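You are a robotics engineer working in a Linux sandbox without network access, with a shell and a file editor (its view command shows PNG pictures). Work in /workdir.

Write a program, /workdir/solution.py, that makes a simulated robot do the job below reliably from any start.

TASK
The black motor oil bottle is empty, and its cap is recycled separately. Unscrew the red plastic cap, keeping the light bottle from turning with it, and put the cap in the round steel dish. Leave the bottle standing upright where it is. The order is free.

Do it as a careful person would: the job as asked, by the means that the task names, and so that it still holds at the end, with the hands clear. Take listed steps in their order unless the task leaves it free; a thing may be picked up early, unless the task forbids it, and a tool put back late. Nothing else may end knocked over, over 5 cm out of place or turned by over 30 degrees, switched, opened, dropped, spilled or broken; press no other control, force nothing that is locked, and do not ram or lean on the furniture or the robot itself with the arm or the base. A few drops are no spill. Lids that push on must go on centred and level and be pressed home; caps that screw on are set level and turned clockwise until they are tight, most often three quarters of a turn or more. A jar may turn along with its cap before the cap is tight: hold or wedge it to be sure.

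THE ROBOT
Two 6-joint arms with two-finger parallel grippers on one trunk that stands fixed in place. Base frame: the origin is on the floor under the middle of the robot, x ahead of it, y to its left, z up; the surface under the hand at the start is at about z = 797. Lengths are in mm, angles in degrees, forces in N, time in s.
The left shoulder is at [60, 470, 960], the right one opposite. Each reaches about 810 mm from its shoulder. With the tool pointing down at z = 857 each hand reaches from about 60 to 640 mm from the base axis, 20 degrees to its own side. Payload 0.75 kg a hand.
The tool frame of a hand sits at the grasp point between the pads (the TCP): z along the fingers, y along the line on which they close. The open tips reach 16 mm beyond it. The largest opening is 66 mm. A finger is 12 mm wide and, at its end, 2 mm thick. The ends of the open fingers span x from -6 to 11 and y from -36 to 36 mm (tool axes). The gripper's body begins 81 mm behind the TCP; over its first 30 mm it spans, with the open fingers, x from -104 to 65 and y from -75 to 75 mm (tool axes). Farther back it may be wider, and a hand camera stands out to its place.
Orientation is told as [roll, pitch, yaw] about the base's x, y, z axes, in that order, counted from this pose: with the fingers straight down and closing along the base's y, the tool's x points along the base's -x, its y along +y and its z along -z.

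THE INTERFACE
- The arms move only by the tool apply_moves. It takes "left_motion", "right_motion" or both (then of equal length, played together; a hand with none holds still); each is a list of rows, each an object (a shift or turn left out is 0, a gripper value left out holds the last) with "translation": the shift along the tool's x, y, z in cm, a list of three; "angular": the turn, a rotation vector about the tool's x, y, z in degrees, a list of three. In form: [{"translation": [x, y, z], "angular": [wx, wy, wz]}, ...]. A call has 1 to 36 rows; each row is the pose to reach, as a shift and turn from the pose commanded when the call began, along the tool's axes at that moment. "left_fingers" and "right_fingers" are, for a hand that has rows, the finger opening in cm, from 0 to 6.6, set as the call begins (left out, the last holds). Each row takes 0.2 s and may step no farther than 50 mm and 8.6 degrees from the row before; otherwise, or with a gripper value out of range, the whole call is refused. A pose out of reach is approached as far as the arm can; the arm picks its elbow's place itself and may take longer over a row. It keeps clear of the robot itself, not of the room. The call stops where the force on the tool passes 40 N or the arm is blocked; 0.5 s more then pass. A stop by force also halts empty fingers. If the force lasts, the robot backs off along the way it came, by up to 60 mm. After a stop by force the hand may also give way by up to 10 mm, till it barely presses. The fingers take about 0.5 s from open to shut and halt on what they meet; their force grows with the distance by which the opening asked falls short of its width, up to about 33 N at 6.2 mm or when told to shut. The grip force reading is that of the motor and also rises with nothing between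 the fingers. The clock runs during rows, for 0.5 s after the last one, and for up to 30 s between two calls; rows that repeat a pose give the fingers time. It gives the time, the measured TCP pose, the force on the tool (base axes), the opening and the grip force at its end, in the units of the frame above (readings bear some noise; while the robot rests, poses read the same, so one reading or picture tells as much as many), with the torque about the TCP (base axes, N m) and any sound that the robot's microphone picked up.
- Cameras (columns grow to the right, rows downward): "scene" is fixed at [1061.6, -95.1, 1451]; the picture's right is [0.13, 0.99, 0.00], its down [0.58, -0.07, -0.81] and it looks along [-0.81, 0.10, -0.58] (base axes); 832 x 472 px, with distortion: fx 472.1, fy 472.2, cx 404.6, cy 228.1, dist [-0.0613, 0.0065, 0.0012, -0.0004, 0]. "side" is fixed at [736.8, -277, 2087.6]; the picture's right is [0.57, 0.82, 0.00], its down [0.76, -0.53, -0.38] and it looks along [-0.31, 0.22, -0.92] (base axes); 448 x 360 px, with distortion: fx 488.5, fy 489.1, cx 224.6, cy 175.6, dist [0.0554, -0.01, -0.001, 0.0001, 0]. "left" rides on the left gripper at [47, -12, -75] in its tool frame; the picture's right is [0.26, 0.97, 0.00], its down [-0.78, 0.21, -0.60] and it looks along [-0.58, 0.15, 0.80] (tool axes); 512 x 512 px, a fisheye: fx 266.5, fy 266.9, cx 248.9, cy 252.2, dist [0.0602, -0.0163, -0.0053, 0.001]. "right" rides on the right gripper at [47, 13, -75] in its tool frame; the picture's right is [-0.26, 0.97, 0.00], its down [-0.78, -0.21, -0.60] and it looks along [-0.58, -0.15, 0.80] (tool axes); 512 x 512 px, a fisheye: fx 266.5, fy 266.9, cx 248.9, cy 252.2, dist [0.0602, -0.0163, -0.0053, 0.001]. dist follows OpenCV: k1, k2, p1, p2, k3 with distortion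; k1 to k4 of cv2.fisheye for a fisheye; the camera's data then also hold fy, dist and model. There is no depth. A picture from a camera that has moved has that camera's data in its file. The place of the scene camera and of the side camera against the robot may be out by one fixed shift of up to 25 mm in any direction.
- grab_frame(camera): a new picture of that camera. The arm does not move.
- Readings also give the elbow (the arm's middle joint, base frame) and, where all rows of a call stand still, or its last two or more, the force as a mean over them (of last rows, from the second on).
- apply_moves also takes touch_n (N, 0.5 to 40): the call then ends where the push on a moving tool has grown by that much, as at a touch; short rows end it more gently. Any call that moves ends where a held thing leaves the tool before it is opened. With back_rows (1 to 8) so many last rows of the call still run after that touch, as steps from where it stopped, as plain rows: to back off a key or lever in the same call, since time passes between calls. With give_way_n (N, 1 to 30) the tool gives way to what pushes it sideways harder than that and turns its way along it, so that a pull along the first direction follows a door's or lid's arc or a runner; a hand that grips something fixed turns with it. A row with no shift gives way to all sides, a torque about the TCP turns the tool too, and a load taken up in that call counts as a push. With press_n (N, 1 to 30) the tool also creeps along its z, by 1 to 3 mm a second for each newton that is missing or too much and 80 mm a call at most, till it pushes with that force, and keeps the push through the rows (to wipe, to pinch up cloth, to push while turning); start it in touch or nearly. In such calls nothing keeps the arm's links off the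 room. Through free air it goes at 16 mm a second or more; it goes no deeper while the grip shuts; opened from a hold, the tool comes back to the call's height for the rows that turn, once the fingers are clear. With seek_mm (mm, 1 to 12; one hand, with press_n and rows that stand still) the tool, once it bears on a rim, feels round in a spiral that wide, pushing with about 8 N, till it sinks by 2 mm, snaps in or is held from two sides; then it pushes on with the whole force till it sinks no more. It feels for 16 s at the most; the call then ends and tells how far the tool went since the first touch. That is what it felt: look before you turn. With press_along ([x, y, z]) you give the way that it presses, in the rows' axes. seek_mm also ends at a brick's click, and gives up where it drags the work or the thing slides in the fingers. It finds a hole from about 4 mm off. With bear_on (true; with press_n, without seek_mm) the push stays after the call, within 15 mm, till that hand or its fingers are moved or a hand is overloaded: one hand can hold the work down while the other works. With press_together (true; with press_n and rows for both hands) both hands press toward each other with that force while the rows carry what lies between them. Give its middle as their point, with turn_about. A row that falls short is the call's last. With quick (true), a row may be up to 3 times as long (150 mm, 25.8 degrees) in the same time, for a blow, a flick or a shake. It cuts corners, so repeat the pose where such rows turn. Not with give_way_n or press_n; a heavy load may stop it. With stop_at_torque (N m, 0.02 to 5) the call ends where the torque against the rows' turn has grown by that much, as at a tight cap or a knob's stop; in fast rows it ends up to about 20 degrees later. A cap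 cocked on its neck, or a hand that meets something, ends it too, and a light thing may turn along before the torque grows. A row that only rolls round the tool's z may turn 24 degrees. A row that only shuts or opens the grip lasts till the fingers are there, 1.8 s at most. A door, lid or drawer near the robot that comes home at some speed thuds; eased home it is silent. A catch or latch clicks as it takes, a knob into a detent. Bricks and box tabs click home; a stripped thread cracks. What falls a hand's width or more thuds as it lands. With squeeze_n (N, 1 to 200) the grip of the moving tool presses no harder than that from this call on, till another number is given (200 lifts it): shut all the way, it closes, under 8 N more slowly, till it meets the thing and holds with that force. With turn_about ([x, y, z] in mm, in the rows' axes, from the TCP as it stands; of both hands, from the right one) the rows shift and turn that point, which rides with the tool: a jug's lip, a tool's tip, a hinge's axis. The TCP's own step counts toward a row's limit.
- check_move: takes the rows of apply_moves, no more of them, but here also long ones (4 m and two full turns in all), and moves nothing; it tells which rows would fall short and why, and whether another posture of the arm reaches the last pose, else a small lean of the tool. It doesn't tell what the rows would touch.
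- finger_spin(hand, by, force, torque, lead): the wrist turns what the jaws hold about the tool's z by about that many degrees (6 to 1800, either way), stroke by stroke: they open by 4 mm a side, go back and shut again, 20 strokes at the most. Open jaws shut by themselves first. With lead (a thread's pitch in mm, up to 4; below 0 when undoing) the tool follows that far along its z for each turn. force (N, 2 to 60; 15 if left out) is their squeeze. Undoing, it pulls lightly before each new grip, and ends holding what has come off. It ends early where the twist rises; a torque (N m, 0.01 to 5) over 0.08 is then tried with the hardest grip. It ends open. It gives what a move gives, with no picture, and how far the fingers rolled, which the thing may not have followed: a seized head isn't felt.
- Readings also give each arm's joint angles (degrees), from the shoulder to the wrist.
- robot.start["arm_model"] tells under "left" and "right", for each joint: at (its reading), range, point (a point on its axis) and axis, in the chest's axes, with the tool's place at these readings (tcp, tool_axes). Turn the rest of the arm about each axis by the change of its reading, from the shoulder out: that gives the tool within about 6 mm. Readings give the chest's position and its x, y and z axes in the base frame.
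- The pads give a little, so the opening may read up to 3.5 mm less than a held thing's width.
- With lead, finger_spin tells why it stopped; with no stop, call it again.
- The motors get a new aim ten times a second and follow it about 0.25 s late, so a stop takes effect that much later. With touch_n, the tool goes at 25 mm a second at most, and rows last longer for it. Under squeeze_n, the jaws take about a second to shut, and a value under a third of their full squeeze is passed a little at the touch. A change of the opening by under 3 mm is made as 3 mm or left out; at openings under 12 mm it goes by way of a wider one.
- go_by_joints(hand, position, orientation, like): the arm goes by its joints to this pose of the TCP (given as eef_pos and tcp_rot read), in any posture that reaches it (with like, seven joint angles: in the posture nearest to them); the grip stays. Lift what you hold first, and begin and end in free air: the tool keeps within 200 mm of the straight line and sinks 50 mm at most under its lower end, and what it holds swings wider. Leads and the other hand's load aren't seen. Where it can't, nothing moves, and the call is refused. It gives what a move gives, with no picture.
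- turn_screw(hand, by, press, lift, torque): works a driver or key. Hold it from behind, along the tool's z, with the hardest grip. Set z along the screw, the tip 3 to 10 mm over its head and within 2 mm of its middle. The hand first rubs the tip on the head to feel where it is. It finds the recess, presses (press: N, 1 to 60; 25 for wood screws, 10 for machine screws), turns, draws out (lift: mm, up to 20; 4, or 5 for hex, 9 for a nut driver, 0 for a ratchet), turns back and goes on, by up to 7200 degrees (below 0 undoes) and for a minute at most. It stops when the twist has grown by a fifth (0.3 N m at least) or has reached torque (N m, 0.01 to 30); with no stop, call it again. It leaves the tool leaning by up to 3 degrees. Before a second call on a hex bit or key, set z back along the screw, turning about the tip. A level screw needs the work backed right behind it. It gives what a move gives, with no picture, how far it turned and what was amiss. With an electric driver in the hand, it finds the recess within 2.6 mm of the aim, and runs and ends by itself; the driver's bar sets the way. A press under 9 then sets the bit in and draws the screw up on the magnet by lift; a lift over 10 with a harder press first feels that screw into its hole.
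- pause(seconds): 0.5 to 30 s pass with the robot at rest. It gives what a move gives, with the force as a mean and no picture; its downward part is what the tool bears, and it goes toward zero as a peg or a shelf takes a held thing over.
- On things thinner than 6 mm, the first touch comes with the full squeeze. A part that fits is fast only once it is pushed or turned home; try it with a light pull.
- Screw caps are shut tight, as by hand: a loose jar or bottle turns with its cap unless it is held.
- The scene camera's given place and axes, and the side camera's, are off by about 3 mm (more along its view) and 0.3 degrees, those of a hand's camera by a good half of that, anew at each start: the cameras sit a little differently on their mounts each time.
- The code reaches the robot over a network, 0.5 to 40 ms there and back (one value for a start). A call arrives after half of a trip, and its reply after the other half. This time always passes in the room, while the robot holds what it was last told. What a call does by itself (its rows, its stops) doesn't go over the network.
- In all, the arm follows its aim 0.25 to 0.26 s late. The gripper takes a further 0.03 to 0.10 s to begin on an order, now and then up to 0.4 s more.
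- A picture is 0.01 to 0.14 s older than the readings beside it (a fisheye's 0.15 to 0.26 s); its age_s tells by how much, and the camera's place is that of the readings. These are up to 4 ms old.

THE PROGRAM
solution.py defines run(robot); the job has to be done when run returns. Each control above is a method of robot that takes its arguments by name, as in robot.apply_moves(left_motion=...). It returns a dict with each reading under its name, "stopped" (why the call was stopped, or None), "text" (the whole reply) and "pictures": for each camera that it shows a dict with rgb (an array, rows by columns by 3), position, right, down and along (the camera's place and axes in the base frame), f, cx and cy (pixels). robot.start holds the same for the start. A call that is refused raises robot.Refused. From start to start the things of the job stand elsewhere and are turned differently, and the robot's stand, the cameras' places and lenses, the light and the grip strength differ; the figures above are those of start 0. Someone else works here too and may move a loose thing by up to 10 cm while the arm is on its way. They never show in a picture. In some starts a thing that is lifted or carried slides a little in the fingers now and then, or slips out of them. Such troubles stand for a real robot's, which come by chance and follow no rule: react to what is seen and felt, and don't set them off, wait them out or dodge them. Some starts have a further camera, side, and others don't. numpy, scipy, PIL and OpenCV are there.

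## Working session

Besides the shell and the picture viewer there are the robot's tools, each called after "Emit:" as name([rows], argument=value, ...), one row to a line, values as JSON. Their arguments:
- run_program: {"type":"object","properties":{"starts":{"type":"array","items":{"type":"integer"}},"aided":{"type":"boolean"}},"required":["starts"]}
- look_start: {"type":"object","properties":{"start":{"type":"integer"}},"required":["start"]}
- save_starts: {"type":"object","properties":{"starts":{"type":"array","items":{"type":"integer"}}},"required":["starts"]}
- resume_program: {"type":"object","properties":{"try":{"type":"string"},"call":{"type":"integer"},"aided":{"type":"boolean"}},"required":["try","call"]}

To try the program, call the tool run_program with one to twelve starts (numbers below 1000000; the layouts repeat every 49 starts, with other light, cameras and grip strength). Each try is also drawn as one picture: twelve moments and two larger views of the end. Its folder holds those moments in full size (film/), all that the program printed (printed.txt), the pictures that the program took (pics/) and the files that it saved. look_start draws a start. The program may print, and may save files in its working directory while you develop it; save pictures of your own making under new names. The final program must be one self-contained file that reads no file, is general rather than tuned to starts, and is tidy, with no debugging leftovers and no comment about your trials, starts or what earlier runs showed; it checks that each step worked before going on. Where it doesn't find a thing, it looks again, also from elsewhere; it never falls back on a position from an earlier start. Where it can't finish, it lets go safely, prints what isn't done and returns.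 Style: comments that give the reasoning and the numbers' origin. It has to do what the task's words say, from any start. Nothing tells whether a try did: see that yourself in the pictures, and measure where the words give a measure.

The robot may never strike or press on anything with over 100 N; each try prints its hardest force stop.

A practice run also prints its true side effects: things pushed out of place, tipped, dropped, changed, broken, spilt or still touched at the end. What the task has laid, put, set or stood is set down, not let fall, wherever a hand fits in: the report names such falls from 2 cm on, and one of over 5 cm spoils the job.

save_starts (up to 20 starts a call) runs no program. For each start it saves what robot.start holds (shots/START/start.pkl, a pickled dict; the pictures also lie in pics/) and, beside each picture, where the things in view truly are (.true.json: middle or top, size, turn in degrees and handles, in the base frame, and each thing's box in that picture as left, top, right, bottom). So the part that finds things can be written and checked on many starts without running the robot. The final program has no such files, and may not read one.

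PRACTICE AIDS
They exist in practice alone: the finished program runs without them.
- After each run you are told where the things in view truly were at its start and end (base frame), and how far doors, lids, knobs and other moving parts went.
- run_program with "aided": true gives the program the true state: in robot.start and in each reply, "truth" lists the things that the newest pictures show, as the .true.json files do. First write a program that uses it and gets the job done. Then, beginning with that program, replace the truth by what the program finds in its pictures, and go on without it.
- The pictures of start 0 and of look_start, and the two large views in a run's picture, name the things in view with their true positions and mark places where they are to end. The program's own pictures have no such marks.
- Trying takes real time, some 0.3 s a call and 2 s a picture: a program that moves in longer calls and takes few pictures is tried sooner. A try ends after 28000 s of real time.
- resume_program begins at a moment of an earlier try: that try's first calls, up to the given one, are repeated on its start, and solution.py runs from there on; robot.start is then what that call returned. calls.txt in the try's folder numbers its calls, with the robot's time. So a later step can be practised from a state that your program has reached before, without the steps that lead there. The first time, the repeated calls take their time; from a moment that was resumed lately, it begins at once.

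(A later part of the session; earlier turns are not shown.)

View /workdir/runs/019_start69/film.png

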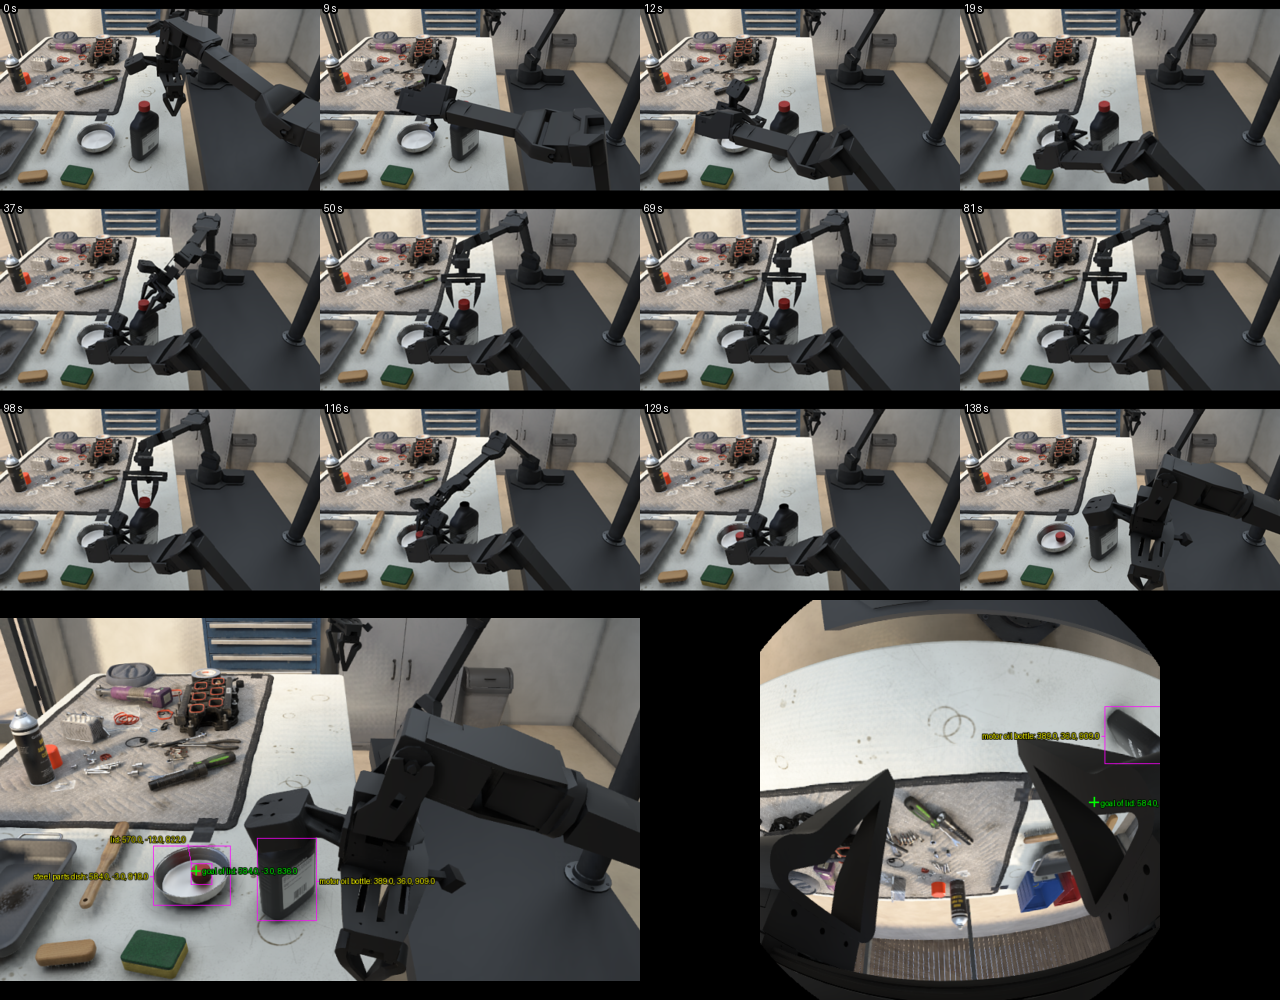

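```bash
cd /workdir && ls && ls dev src && cat src/c_find.py
```

```text
dev
pics
runs
shots
solution.py
src
start0
dev:
cam0.py
common.py
crop.py
e1.py
e2.py
e3.py
e4.py
e5.py
e6.py
edit.py
err0.py
fault.py
fault_body.py
final_candidate.py
fing.py
fitfr.py
fitfr2.py
fitfr3.py
fitfr4.py
lib0.py
logv.py
look_252822.png
m0.png
m1.png
m2.png
mk.sh
mkfault.py
mont.py
ov.py
phantom.png
phantom2.png
plat.py
shape.py
shape2.py
src_before_clip_fix
summ.py
t_bare.py
t_chain.py
t_dark.py
t_dish.py
t_dish2.py
t_find.py
t_ph2.py
t_phantom.py
t_plan.py
t_plan2.py
t_relog.py
t_when.py
tail.py
v.png

src:
a_head.py
b_view.py
c_find.py
d_arm.py
e_plan.py
f_job.py


# ----------------------------------------------------------------------------------------
# Finding the things in one view
# ----------------------------------------------------------------------------------------

# A finger's sections, measured in the hand's pictures: tool z, x from, x to, thickness.
FINGER = np.array([(16, -6, 6, 3), (-10, -9, 11, 9), (-35, -15, 15, 22), (-62, -16, 17, 45)], float)


def hide_hand(view, pose, opening):
    """Masks the fingers, the gripper's body at the picture's foot and the lens's dark rim."""
    for side in (-1, 1):
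        corners = np.array([(x, side * (opening / 2 + y), z) for z, x0, x1, thickness in FINGER
                            for x in (x0, x1) for y in (0, thickness)])
        for i in range(0, len(corners) - 4, 4):
            view.hide(pose[0] + corners[i:i + 8] @ pose[1].T)
    rows, columns = np.indices(view.free.shape)
    across = (columns - view.centre[0]) / view.focal[0]
    down = (rows - view.centre[1]) / view.focal[1]
    view.free[(down > 0.7) | (np.hypot(across, down) > 1.03)] = 0


def red_patches(view):
    """For each red patch: the ray to it, and how far off it would be if it were the cap. The
    cap's redness is 0.25 or more even in shade, that of wood 0.1 at most."""
    mask = ((view.redness > 0.14) & (view.free > 0)).astype(np.uint8)
    mask = cv2.morphologyEx(mask, cv2.MORPH_OPEN, np.ones((3, 3), np.uint8))
    _, _, stats, centres = cv2.connectedComponentsWithStats(mask)
    for area, centre in zip(stats[1:, cv2.CC_STAT_AREA], centres[1:]):
        ray = view.ray(centre)
        # The cap's mantle covers 880 mm2 and its top 1180 mm2; a flat lens enlarges aslant.
        shown = 880 * np.hypot(ray[0], ray[1]) + 1180 * abs(ray[2])
        slant = 1.0 if view.fisheye else (ray @ view.axes[2]) ** 3
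        yield ray, view.focal[0] * np.sqrt(shown / (area * slant))


def red_spots(view, z):
    """Places at about height `z` where something red of the cap's size shows."""
    spots = []
    for ray, by_size in red_patches(view):
        by_height = (z - view.eye[2]) / (ray[2] - 1e-9)
        # From near by the size tells the distance better than the height does.
        if view.fisheye and by_size < 250 and abs(ray[2] * (by_size - by_height)) < 60:
            spots.append(view.eye + by_size * ray)
        elif 0.5 * by_size < by_height < min(1.4 * by_size, 2500):
            spots.append(view.eye + by_height * ray)
    return [spot for spot in spots if in_workspace(spot)]


WORKSPACE = np.array([(140.0, -640.0), (900.0, 640.0)])  # past the robot's stand, in arm's reach


def in_workspace(point):
    return bool(np.all((WORKSPACE[0] < point[:2]) & (point[:2] < WORKSPACE[1])))


def fit_in(view, model, guess, turn_doubt):
    """A fit with the doubts that suit the camera: a hand's true tilt is known to some degrees
    only, while a fixed camera is level to 0.3 degrees but may be shifted by 25 mm."""
    if view.fisheye:
        return Fit(view, model, guess, (20, 20, 20, 3, 3, turn_doubt), (20, 12, 8, 5, 3, 3))
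    return Fit(view, model, guess, (20, 20, 15, 0.3, 0.3, turn_doubt), (8, 5, 3, 2, 2))


def closest(fits):
    """The fit that matches the largest part of its outline, or None."""
    return max(filter(None, fits), key=lambda fit: fit.share, default=None)


def surest(fits):
    """The fit that rests on the most edge points, or None."""
    return max(filter(None, fits), key=lambda fit: fit.support, default=None)


def bottle_guesses(view, expected):
    """Batches of poses from which to start fits of the bottle, the likeliest first."""
    if expected is not None:
        place, rotation = expected
        sight = place - view.eye
        # A red patch tells the cap's direction better than its distance.
        rays = [ray for ray, by_size in red_patches(view)
                if length(length(sight) * ray - sight) < 150 and by_size < 2.5 * length(sight)]
        yield [(view.eye + part * length(sight) * ray, rotation)
               for ray in rays + [unit(sight)] for part in (0.88, 1, 1.12)]
        # A cap in front of something red makes no patch of its own.
        yield [(view.eye + part * sight + aside * view.axes[0], rotation)
               for aside in (-36, -24, -12, 12, 24, 36) for part in (0.94, 1.06)]
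    yield [(spot, about(2, yaw)) for spot in red_spots(view, CAP_Z) for yaw in range(0, 180, 30)]


def find_bottle(view, expected=None):
    """The fit of the bottle with its cap on, or None. The whole outline scores a share of 0.55
    to 0.95, and one side alone up to 0.5. Glare eats into the cap's edge, so less is asked of
    that. A fit from afar may stop short, so the best of each batch is run once more."""
    best = None
    for guesses in filter(None, bottle_guesses(view, expected)):
        fits = [fit_in(view, SHUT_BOTTLE, guess, 15) for guess in guesses]
        fits.append(fit_in(view, SHUT_BOTTLE, closest(fits).pose, 15))
        best = closest([best] + [fit for fit in fits if fit.share > 0.5 and fit.cap_share > 0.25])
        if best and best.share > 0.65:
            break
    return best


def find_loose_cap(view, expected=None):
    """The fit of a cap that lies on its face or on its side at the table's height, or None."""
    guesses = [(spot, np.eye(3)) for spot in red_spots(view, TABLE_Z + CAP_HALF_HEIGHT)]
    guesses += [(spot, about(2, yaw) @ about(1, 90)) for yaw in range(0, 180, 30)
                for spot in red_spots(view, TABLE_Z + CAP_RADIUS)]
    if expected is not None:
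        guesses = [expected] + [guess for guess in guesses if length(guess[0] - expected[0]) < 80]
    if view.fisheye:
        # An upturned cap shows an inner rim too; a fit that starts large meets the outer first.
        guesses += [(view.eye + 0.85 * (place - view.eye), rotation) for place, rotation in guesses]
    fits = [fit_in(view, LOOSE_CAP, guess, 15) for guess in guesses]
    return closest(fit for fit in fits if fit.share > 0.7)


def find_held_cap(view, tool, held):
    """The cap's pose in the tool's frame; it may have slid and tipped between the pads since it
    was at `held`. The cap is then masked, as it hides part of the room."""
    guess = tool[0] + tool[1] @ held[0], tool[1] @ held[1]
    fit = Fit(view, LOOSE_CAP, guess, (6, 1.5, 6, 2, 12, 2), (30, 20, 12, 8, 5, 3), tool[1])
    place, rotation = fit.pose if fit.share > 0.7 else guess
    view.hide(place + CAP.points.reshape(-1, 3) @ rotation.T)
    return seen_from(tool, (place, rotation))


MAP_STEP = 3.0


def top_view(view, channel, z):
    """The workspace at height `z` as a map (rows along x, columns along y), the cells of it
    that the view sees, and the cells' places."""
    places = np.stack(np.meshgrid(*(np.arange(low - 90, high + 90, MAP_STEP) for low, high
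                                    in WORKSPACE.T), [z], indexing="ij"), axis=-1)[:, :, 0]
    pixels = view.project(places)
    return view.sample(channel, pixels), view.sees(pixels), places


def circle_votes(view, z, radius):
    """For each cell of the map: how much of a circle round it gets brighter outwards."""
    grey, seen, places = top_view(view, view.grey, z)
    slope = np.array(np.gradient(np.log(cv2.GaussianBlur(grey, (0, 0), 1) + 15)))
    slope *= cv2.erode(seen.astype(np.uint8), np.ones((7, 7))) / np.hypot(np.hypot(*slope), 0.05)
    reach = int(radius / MAP_STEP) + 4
    offsets = np.mgrid[-reach:reach + 1, -reach:reach + 1] * MAP_STEP
    distance = np.hypot(*offsets) + 1e-9
    ring = np.exp(-0.5 * ((distance - radius) / 4) ** 2)
    return sum(cv2.filter2D(slope[i], -1, ring * offsets[i] / distance / ring.sum())
               for i in range(2)), places


def find_dish(view, near=None):
    """The fit of the dish, or None. If it was at `near` before, it is sought within 170 mm
    of there: it may have been moved by 100 mm, and the cameras differ by some tens more."""
    rim, places = circle_votes(view, DISH_FLOOR_Z + DISH_DEPTH, DISH_RADIUS)
    votes = rim - circle_votes(view, DISH_FLOOR_Z, FLOOR_RADIUS)[0]
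    if near is not None:
        votes[length(places[..., :2] - near[:2]) > 170] = 0
    peaks = np.argwhere((votes == cv2.dilate(votes, np.ones((9, 9)))) & (votes > 0.15))
    peaks = sorted(map(tuple, peaks), key=lambda cell: -votes[cell])[:3]
    guesses = [at_height(places[cell], DISH_FLOOR_Z) for cell in peaks]
    if near is not None:
        # From near by, part of the dish may be out of the picture, which draws the peak aside.
        guesses = [guess + step for guess in guesses + [near]
                   for step in [0, *12 * heading(np.arange(0, 360, 60))]]
    fits = [fit_in(view, dish_edges, (guess, np.eye(3)), 0.1) for guess in guesses]
    return surest(fit for fit in fits if fit.share > 0.5 and fit.support > 30)


def shows_table(view, places, dish):
    """Where the view shows the colour of the table, as sampled on a ring round the dish."""
    def colours(points):
        pixels = view.project(points.reshape(1, -1, 3))
        return np.log(view.sample(view.rgb, pixels).reshape(-1, 3) + 10), view.sees(pixels)[0]

    ring, seen = colours(at_height(dish, TABLE_Z) + 130 * heading(np.arange(0, 360, 4.0)))
    if seen.sum() < 15:
        return np.zeros(places.shape[:-1], bool)
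    ring = ring[seen]
    table = np.median(ring[ring.mean(axis=1) >= np.median(ring.mean(axis=1))], axis=0)
    colour, seen = colours(places)
    # Shade darkens the table by up to a third, but hardly changes its hue.
    change = colour - table
    like = seen & (np.abs(change.mean(axis=1)) < 0.4) & (np.ptp(change, axis=1) < 0.09)
    return like.reshape(places.shape[:-1])
```

```bash
cd /workdir && cat dev/t_dark.py dev/t_phantom.py dev/t_find.py dev/t_relog.py dev/mk.sh dev/edit.py
```

```text
import sys, json, glob, pickle, numpy as np, cv2
from PIL import Image
sys.path.insert(0,'.')
import solution as S
np.set_printoptions(precision=2, suppress=True, linewidth=200)
def view(j):
    c=json.load(open(j)); c['rgb']=np.array(Image.open(j[:-5]+'.png').convert('RGB')); return S.View(c)
def dark(v,pose):
    P=S.BOTTLE.points; keep=(np.sum((P-(v.eye-pose[0])@pose[1])*S.BOTTLE.normals,axis=-1)<0)&(P[...,2]<-20)
    px=v.project(pose[0]+P[keep][None]@pose[1].T); g=v.sample(v.grey,px)[v.sees(px)]
    core=v.sample(v.redness,v.project(pose[0]+0.5*S.CAP.points@pose[1].T))
    return np.percentile(g,25)/np.percentile(v.grey,80), np.median(core), np.percentile(core,75)
mode=sys.argv[1]; out=[]
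if mode=='fixed':
    for d in sorted(glob.glob('runs/0[123]*_start*')):
        if int(d[5:8])<15: continue
        try: txt=open(d+'/printed.txt').read()
        except: continue
        if 'The cap lies' not in txt and '84863' not in d: continue
        for cam in ('scene','side'):
            js=sorted(glob.glob(d+'/pics/*_%s.json'%cam))
            if len(js)<3: continue
            v=view(js[1]); f=S.find_bottle(v)
            out.append(('true',cam,d,f and (f.share,f.cap_share,*dark(v,f.pose))))
            v=view(js[-1]); fits=[S.fit_in(v,S.SHUT_BOTTLE,g,15) for b in S.bottle_guesses(v,None) for g in b]
            f=S.closest(fits)
            out.append(('false',cam,d,f and (f.share,f.cap_share,*dark(v,f.pose))))
else:
    for p in sorted(glob.glob('runs/0[123]*_start*/views.pkl')):
        if int(p[5:8])<15: continue
        for k,e in enumerate(pickle.load(open(p,'rb'))):
            for name,a,r in e['fits']:
                if name=='find_bottle' and r:
                    v=S.View(dict(e['pic'],rgb=cv2.imdecode(e['jpg'],1))); S.hide_hand(v,e['pose'],e['opening'])
                    out.append(('true','hand',(p,k),(r[1],r[2],*dark(v,r[0]))))
pickle.dump(out,open('/tmp/dark_%s.pkl'%mode,'wb'))
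for key in sorted({o[:2] for o in out}):
    A=np.array([o[3] for o in out if o[:2]==key and o[3]])
    print(key,len(A),'none',sum(1 for o in out if o[:2]==key and not o[3]))
    for i,n in enumerate(('share','cap','d25','red50','red75')): print('   ',n,np.percentile(A[:,i],[0,1,10,50,90,99,100]))
import sys, json, glob, numpy as np, cv2
from PIL import Image
sys.path.insert(0,'.')
import solution as S
np.set_printoptions(precision=1, suppress=True)
def view(j):
    c=json.load(open(j)); c['rgb']=np.array(Image.open(j[:-5]+'.png').convert('RGB')); return S.View(c), c['rgb']
d=sys.argv[1]; shown=0
for j in sorted(glob.glob(d+'/pics/*_s*.json'))[-40:]:
    v,rgb=view(j); f=S.find_bottle(v)
    print(j.split('/')[-1], f and (f.pose[0], '%.0f'%S.azimuth_of(f.pose[1][:,0]), round(f.share,2), round(f.cap_share,2), round(f.support)), S.red_spots(v,S.CAP_Z))
    if f and f.pose[0][0]>480 and not shown:
        shown=1; im=cv2.resize(rgb,None,fx=2,fy=2,interpolation=cv2.INTER_CUBIC)
        p,_,_=S.SHUT_BOTTLE((v.eye-f.pose[0])@f.pose[1])
        for u in v.project(f.pose[0]+p@f.pose[1].T): cv2.circle(im,tuple((u*2+.5).astype(int)),1,(0,255,0),-1)
        Image.fromarray(im).save('dev/phantom.png')
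import sys,time; sys.path.insert(0,'dev')
from common import *
exec(''.join(open('src/'+f).read() for f in ('a_head.py','b_view.py','c_find.py')))
np.set_printoptions(precision=0,suppress=True,linewidth=200)
for i in range(36):
    d,T,B=load(i); s='%2d'%i; t0=time.time()
    for cam in ('scene','side','left','right'):
        v=View(d['pictures'][cam])
        if v.fisheye:
            hide_hand(v,(np.array(d[cam+'_eef_pos']),Rotation.from_euler('xyz',d[cam+'_tcp_rot'],degrees=True).as_matrix()@TOOL_DOWN),66)
        if sys.argv[1]=='b':
            f=find_bottle(v)
            s+=' | '+('%-34s'%'-' if f is None else '%4.0f %4.0f %4.0f y%4.0f s%.2f %.2f %3.0f '%(*(f.pose[0]-T['lid']['centre']),wrap(azimuth_of(f.pose[1][:,0])-T['motor oil bottle']['yaw'],180),f.share,f.cap_share,f.support))
        elif sys.argv[1]=='d':
            f=find_dish(v)
            s+=' | '+('%-25s'%'-' if f is None else '%4.0f %4.0f %4.0f s%.2f %3.0f '%(*(f.pose[0]-at_height(T['steel parts dish']['centre'],811)),f.share,f.support))
        else:
            f=find_loose_cap(v)
            s+=' | '+('%-25s'%'-' if f is None else '%4.0f %4.0f %4.0f s%.2f %3.0f '%(*(f.pose[0]),f.share,f.support))
    print(s,'%.1fs'%(time.time()-t0))
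# refits all logged bottle sightings with the present finder and lists those that differ
exec(open('/workdir/dev/logv.py').read())
import os,time
for run in sys.argv[1:]:
    run=os.path.basename(run); L=logged(run); sh=[]; t=time.time()
    for i,e in enumerate(L):
        for name,a,r in e['fits']:
            if name!='find_bottle' or not a: continue
            f=find_bottle(view_of(e),*a)
            sh.append(f.share if f else 0)
            if (f is None)!=(r is None) or (f and length(f.pose[0]-r[0][0])>2.5):
                print(' ',run,i,r and (r[0][0],'%.2f'%r[1]),'->',f and (f.pose[0],'%.2f'%f.share))
    print(run,'shares',np.sort(sh)[:4]*100,'%.2fs'%((time.time()-t)/max(len(sh),1)))
#!/bin/bash
cd /workdir; cat src/[a-f]_*.py > solution.py
for f in "$@"; do cat dev/$f.py >> solution.py; done
python -c "import ast;ast.parse(open('solution.py').read())"; wc -l solution.py
def sub(f,a,b):
    f='/workdir/src/'+f
    s=open(f).read(); assert s.count(a)==1,(f,s.count(a),a); open(f,'w').write(s.replace(a,b))
```

```bash
cd /workdir && cat src/a_head.py src/b_view.py
```

```text
"""Unscrew the red cap of the oil bottle and put it in the steel dish.

One hand holds the bottle across its thin side where it stands. The other grips the cap
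from aslant and swings round the cap's axis, stroke by stroke, with a light pull after each
stroke to feel whether the cap is off. The cap is then set down in the dish, by way of the
table if only the other hand reaches there. A bottle that the two arms cannot both reach is
drawn nearer for the while and put back in its place.

The things are found by fitting their outlines to the pictures: coarsely with the fixed
cameras, then with the camera of the hand that is about to touch them, since the readings
of a hand are too far off to go by. When a step fails its check, the hands withdraw and the
work goes on from a fresh look.

Units: mm, degrees, N. A pose is a pair (position, rotation matrix) in the base frame.
"""
import itertools
from collections import namedtuple

import cv2
import numpy as np
from scipy.spatial.transform import Rotation

# ----------------------------------------------------------------------------------------
# Geometry
# ----------------------------------------------------------------------------------------

UP = np.array([0.0, 0.0, 1.0])
TOOL_DOWN = np.diag([-1.0, 1.0, -1.0])  # the tool's axes at roll = pitch = yaw = 0


class Trouble(Exception):
    """A step did not work; the message says what was seen or felt."""


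def turn(vector):
    """Rotation matrices for rotation vectors in degrees."""
    return Rotation.from_rotvec(np.array(vector, float), degrees=True).as_matrix()


def turn_of(matrix):
    return Rotation.from_matrix(matrix).as_rotvec(degrees=True)


def about(axis, angle):
    """Rotation matrices about the base's x, y or z (axis 0, 1 or 2)."""
    i, j = (axis + 1) % 3, (axis + 2) % 3
    matrix = np.zeros(np.shape(angle) + (3, 3))
    matrix[..., axis, axis] = 1
    matrix[..., i, i] = matrix[..., j, j] = np.cos(np.radians(angle))
    matrix[..., j, i] = np.sin(np.radians(angle))
    matrix[..., i, j] = -matrix[..., j, i]
    return matrix


def heading(azimuth):
    return about(2, azimuth)[..., 0]


def azimuth_of(vector):
    return np.degrees(np.arctan2(vector[..., 1], vector[..., 0]))


def aim(azimuth, lean):
    """The tool pointing towards `azimuth`, `lean` from straight down, closing level."""
    return about(2, azimuth) @ about(1, -np.asarray(lean, float)) @ TOOL_DOWN


def wrap(angle, period=360.0):
    return (angle + period / 2) % period - period / 2


def length(vector):
    return np.linalg.norm(vector, axis=-1)


def unit(vector):
    return vector / (length(vector)[..., None] + 1e-12)


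def at_height(point, z):
    return np.array([point[0], point[1], z], float)


def seen_from(frame, pose):
    """The pose in the axes of `frame`, which is a pose too."""
    return (pose[0] - frame[0]) @ frame[1], frame[1].T @ pose[1]


def box_distance(points, middle, half_size):
    return length(np.maximum(np.abs(points - middle) - half_size, 0))


def angle_between(pose, other):
    return length(turn_of(pose[1] @ other[1].T))


def between(start, end, part):
    """The pose that lies this part of the way from `start` to `end`."""
    return (start[0] + part * (end[0] - start[0]),
            turn(part * turn_of(end[1] @ start[1].T)) @ start[1])
# ----------------------------------------------------------------------------------------
# Pictures and outlines
# ----------------------------------------------------------------------------------------

class View:
    """One picture with its camera model and the channels that the finders work on."""

    def __init__(self, picture):
        self.eye = np.array(picture["position"], float)
        self.axes = np.array([picture["right"], picture["down"], picture["along"]], float)
        self.focal = np.array([picture["f"], picture.get("fy", picture["f"])], float)
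        self.centre = np.array([picture["cx"], picture["cy"]], float)
        self.dist = np.array(picture.get("dist", np.zeros(5)), float)
        self.fisheye = picture.get("model") == "fisheye"
        rgb = cv2.GaussianBlur(np.asarray(picture["rgb"])[..., :3].astype(np.float32), (0, 0), 0.7)
        # Room and table are mostly grey, so the bright pixels give the colour cast.
        self.grey = grey = rgb.mean(axis=2)
        cast = np.median(rgb[grey >= np.percentile(grey, 60)], axis=0)
        self.rgb = (rgb * (cast.mean() / cast)).astype(np.float32)
        red, green, blue = self.rgb.transpose(2, 0, 1)
        # Orange and wood lose by their yellow part; the ratio does not depend on the light.
        self.red = np.maximum(red - green - np.maximum(green - blue, 0), 0)
        self.redness = (red - green - np.abs(green - blue)) / (red + green + 20)
        self.free = np.ones(grey.shape, np.uint8)  # 0 where the hand hides the room

    def project(self, points):
        x, y, z = np.moveaxis((np.asarray(points) - self.eye) @ self.axes.T, -1, 0)
        k = self.dist
        if self.fisheye:
            r = np.hypot(x, y) + 1e-9
            t = np.minimum(np.arctan2(r, z), 1.5)
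            scale = t * (1 + k[0] * t**2 + k[1] * t**4 + k[2] * t**6 + k[3] * t**8) / r
            u, v = x * scale, y * scale
        else:
            x, y = x / np.maximum(z, 1), y / np.maximum(z, 1)
            r2 = np.minimum(x * x + y * y, 2.0)  # the polynomial folds back far outside
            scale = 1 + k[0] * r2 + k[1] * r2**2 + k[4] * r2**3
            u = x * scale + 2 * k[2] * x * y + k[3] * (r2 + 2 * x * x)
            v = y * scale + k[2] * (r2 + 2 * y * y) + 2 * k[3] * x * y
        return np.stack([u, v], axis=-1) * self.focal + self.centre

    def ray(self, pixel):
        undistort = cv2.fisheye.undistortPoints if self.fisheye else cv2.undistortPoints
        flat = ((np.asarray(pixel, float) - self.centre) / self.focal).reshape(1, 1, 2)
        ray = np.append(undistort(flat, np.eye(3), self.dist)[0, 0], 1) @ self.axes
        return ray / length(ray)

    def sample(self, channel, pixels):
        if not pixels.size:
            return np.zeros(pixels.shape[:-1])
        pixels = np.clip(pixels, -1e4, 1e4).astype(np.float32)
        return cv2.remap(channel, pixels[..., 0], pixels[..., 1], cv2.INTER_LINEAR)

    def sees(self, pixels):
        return self.sample(self.free, pixels) > 0

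    def hide(self, points):
        """Marks the hull of these points, and 6 pixels round it, as hidden."""
        hull = cv2.convexHull(self.project(points).astype(np.int32))
        cv2.fillConvexPoly(self.free, hull, 0)
        cv2.polylines(self.free, [hull], True, 0, 12)

    def pixels_per_mm(self, point):
        return self.focal[0] / length(point - self.eye)


class Shape:
    """A body lofted from level rings (z, half length, half width, superellipse exponent)."""

    def __init__(self, rings, step):
        self.rings = rings = np.array(rings, float)
        along = np.append(0, np.cumsum(length(np.diff(rings[:, :2], axis=0))))
        levels = np.union1d(along, np.arange(step / 2, along[-1], step))
        z, a, b, n = (np.interp(levels, along, column)[:, None] for column in rings.T)
        t = np.linspace(0, 2 * np.pi, 64, endpoint=False)
        r = (np.abs(np.cos(t)) ** n + np.abs(np.sin(t)) ** n) ** (-1 / n)
        self.points = p = np.stack([a * r * np.cos(t), b * r * np.sin(t), z + 0 * t], axis=-1)
        normals = np.cross(np.roll(p, -1, axis=1) - np.roll(p, 1, axis=1), np.gradient(p, axis=0))
        normals[0], normals[-1] = -UP, UP
        self.normals = normals / length(normals)[..., None]

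    def contains(self, points, inset):
        x, y, z = np.moveaxis(points, -1, 0)
        a, b, n = (np.interp(z, self.rings[:, 0], column) for column in self.rings.T[1:])
        level = np.abs(x / (a - inset)) ** n + np.abs(y / (b - inset)) ** n
        return (level < 1) & (z > self.rings[0, 0] + inset) & (z < self.rings[-1, 0] - inset)

    def outline(self, eye):
        """Points and normals where the surface turns away from the eye."""
        both = np.concatenate([self.points, self.normals], axis=-1)
        facing = np.sum((self.points - eye) * self.normals, axis=-1)
        found = []
        for p, q, f, g in ((both, np.roll(both, 1, axis=1), facing, np.roll(facing, 1, axis=1)),
                           (both[1:], both[:-1], facing[1:], facing[:-1])):
            cut = f * g < 0
            found.append(p[cut] + (q[cut] - p[cut]) * (f[cut] / (f[cut] - g[cut]))[:, None])
        found = np.concatenate(found)
        return found[:, :3], found[:, 3:]


# The things, measured in pictures. Bottle and cap share an origin in the middle of the shut
# cap; x runs along the bottle's long side.
TABLE_Z = 797.0
CAP_RADIUS, CAP_HALF_HEIGHT = 20.0, 11.0
CAP_Z = TABLE_Z + 215.0
DISH_RADIUS, FLOOR_RADIUS, DISH_DEPTH = 74.0, 62.5, 28.0
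DISH_FLOOR_Z = TABLE_Z + 14.0  # the dish stands on a foot
CAP = Shape([(-11.3, 19, 19, 2), (-10.8, 19.4, 19.4, 2), (9.8, 19.4, 19.4, 2),
             (11.3, 18, 18, 2)], step=3)
BOTTLE = Shape([(-215, 55, 25, 4.7), (-212, 57.5, 26.5, 4.7), (-205, 58.5, 27.4, 4.7),
                (-70, 58.5, 27.4, 4.7), (-62, 57, 27, 4.3), (-54, 52, 25, 4.2),
                (-46, 43.2, 23, 3.8), (-38, 34.5, 22, 3.6), (-30, 26, 21.6, 2.9),
                (-22, 19.2, 19, 2), (-14, 15.6, 15.6, 2), (8, 15.6, 15.6, 2)], step=5)


def outline_of(*shapes):
    """An edge model: for an eye in the thing's own frame it gives the edge points in sight,
    the directions from their dark or red side to the other, and which lie on the cap."""

    def model(eye):
        found = []
        for shape in shapes:
            points, normals = shape.outline(eye)
            # The cap shows against the bottle, but the bottle does not show against itself.
            steps = np.arange(4 if shape is CAP else -160, 160, 4.0)
            probes = points[:, None] + steps[:, None] * unit(eye - points)[:, None]
            keep = np.ones(len(points), bool)
            for other in shapes:
                if not (shape is CAP and other is CAP):
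                    inset = 0.7 if other is shape else 0 if shape is CAP else -2
                    keep &= ~other.contains(probes, inset).any(axis=1)
            # One point for every 4 mm keeps finely meshed corners from outweighing the rest.
            index = np.flatnonzero(keep)
            index = index[np.unique(np.floor(points[index] / 4), axis=0, return_index=True)[1]]
            found.append((points[index], normals[index], np.full(len(index), shape is CAP)))
        return [np.concatenate(part) for part in zip(*found)]

    return model


SHUT_BOTTLE, OPEN_BOTTLE, LOOSE_CAP = outline_of(BOTTLE, CAP), outline_of(BOTTLE), outline_of(CAP)


def dish_edges(eye):
    """The dish's edge model, about the middle of its floor. Its wall shows darker than both
    the table and the floor: where it is in sight, its top and its foot give an edge each."""
    radial = heading(np.arange(0, 360, 5.0))
    rim, foot = DISH_RADIUS * radial + DISH_DEPTH * UP, FLOOR_RADIUS * radial
    way_out = foot + (eye - foot) * DISH_DEPTH / max(eye[2], 1)
    clear = DISH_RADIUS - length(way_out[:, :2])
    seen, hidden = clear > 3, clear < -3  # a hidden foot: the near rim cuts the floor off
    parts = (rim, seen, 1), (foot, seen, -1), (rim, hidden, -1)
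    points = np.concatenate([ring[part] for ring, part, _ in parts])
    tangents = np.concatenate([sign * np.cross(UP, radial[part]) for _, part, sign in parts])
    return points, unit(np.cross(tangents, eye - points)), np.zeros(len(points), bool)


def find_edges(view, pose, model, reach):
    """Looks up to `reach` pixels to both sides of the outline for the step from black or
    from red to the background. Gives the outline points that are in view, their outward
    directions in the picture, the edges' pixels, their strengths (0 to 1) and which are the
    cap's."""
    points, normals, on_cap = model((view.eye - pose[0]) @ pose[1])
    pixels = view.project(pose[0] + points @ pose[1].T)
    outward = unit(view.project(pose[0] + (points + 0.5 * normals) @ pose[1].T) - pixels)
    offsets = np.arange(-reach - 2, reach + 2.1, 0.5)
    lines = pixels[:, None] + offsets[:, None] * outward[:, None]
    # Blur spreads an edge over some 5 pixels, so a full edge is one that changes within 2
    # pixels by 30 % of the cap's red or by 20 % of the brightness around it.
    red, grey = view.sample(view.red, lines), view.sample(view.grey, lines)
    cap_red = max(np.percentile(red[on_cap], 75), 20) if on_cap.any() else 20
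    profile = np.where(on_cap[:, None], red / (0.3 * cap_red),
                       -grey / (0.2 * (grey.mean(axis=1, keepdims=True) + 15)))
    step, offsets = profile[:, :-4] - profile[:, 4:], offsets[2:-2]
    peak = np.zeros_like(step, bool)
    peak[:, 1:-1] = (step[:, 1:-1] >= step[:, :-2]) & (step[:, 1:-1] > step[:, 2:])
    merit = peak * np.tanh(step / 2) * np.exp(-0.5 * (offsets / reach) ** 2)
    best = np.clip(merit.argmax(axis=1), 1, len(offsets) - 2)
    row = np.arange(len(best))
    before, here, after = (step[row, best + i] for i in (-1, 0, 1))
    vertex = np.clip(0.25 * (after - before) / np.maximum(2 * here - before - after, 1e-6), -1, 1)
    edges = pixels + (offsets[best] + vertex)[:, None] * outward
    strength = peak[row, best] * np.clip(1.25 * here - 0.25, 0, 1)
    seen = view.sees(lines[:, [0, lines.shape[1] // 2, -1]]).all(axis=1)
    return points[seen], outward[seen], edges[seen], strength[seen], on_cap[seen]


class Fit:
    """Fits the pose of an edge model to the edges in one view, starting from `guess`, which is
    good to `doubt` (three mm values along the columns of `axes`, three degree values about them).

    pose: the result. support: the number of outline points that lie on an edge; share:
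    their part of the outline in view; cap_share: the same for the cap alone."""

    def __init__(self, view, model, guess, doubt, reaches, axes=np.eye(3)):
        def moved(change):
            return guess[0] + axes @ change[:3], turn(axes @ change[3:]) @ guess[1]

        def misfit(change):
            position, rotation = moved(change)
            return np.sum((view.project(position + points @ rotation.T) - edges) * outward, axis=1)

        prior = np.diag(1 / np.square(doubt))
        change = np.zeros(6)
        for reach in reaches:
            points, outward, edges, strength, on_cap = find_edges(view, moved(change), model, reach)
            for _ in range(3):
                error = misfit(change)
                slope = np.stack([misfit(change + d) - error for d in np.eye(6) * 0.05], 1) / 0.05
                # Cauchy weights drop foreign edges. Neighbouring points share their errors,
                # so each counts as good to 2 pixels only; the cap's edge is the cleaner one.
                weight = strength * (1 + on_cap) / (1 + (2.5 * error / reach) ** 2) / 2.0**2
                normal = slope.T @ (weight[:, None] * slope) + prior
                change -= np.linalg.solve(normal, slope.T @ (weight * error) + prior @ change)
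        self.pose = moved(change)
        slack = max(1.0, 0.7 * view.pixels_per_mm(self.pose[0]))
        hits = strength * np.exp(-0.5 * (misfit(change) / slack) ** 2)
        self.support = hits.sum()
        self.share = self.support / max(len(hits), 20)
        self.cap_share = hits[on_cap].sum() / max(on_cap.sum(), 10)
```

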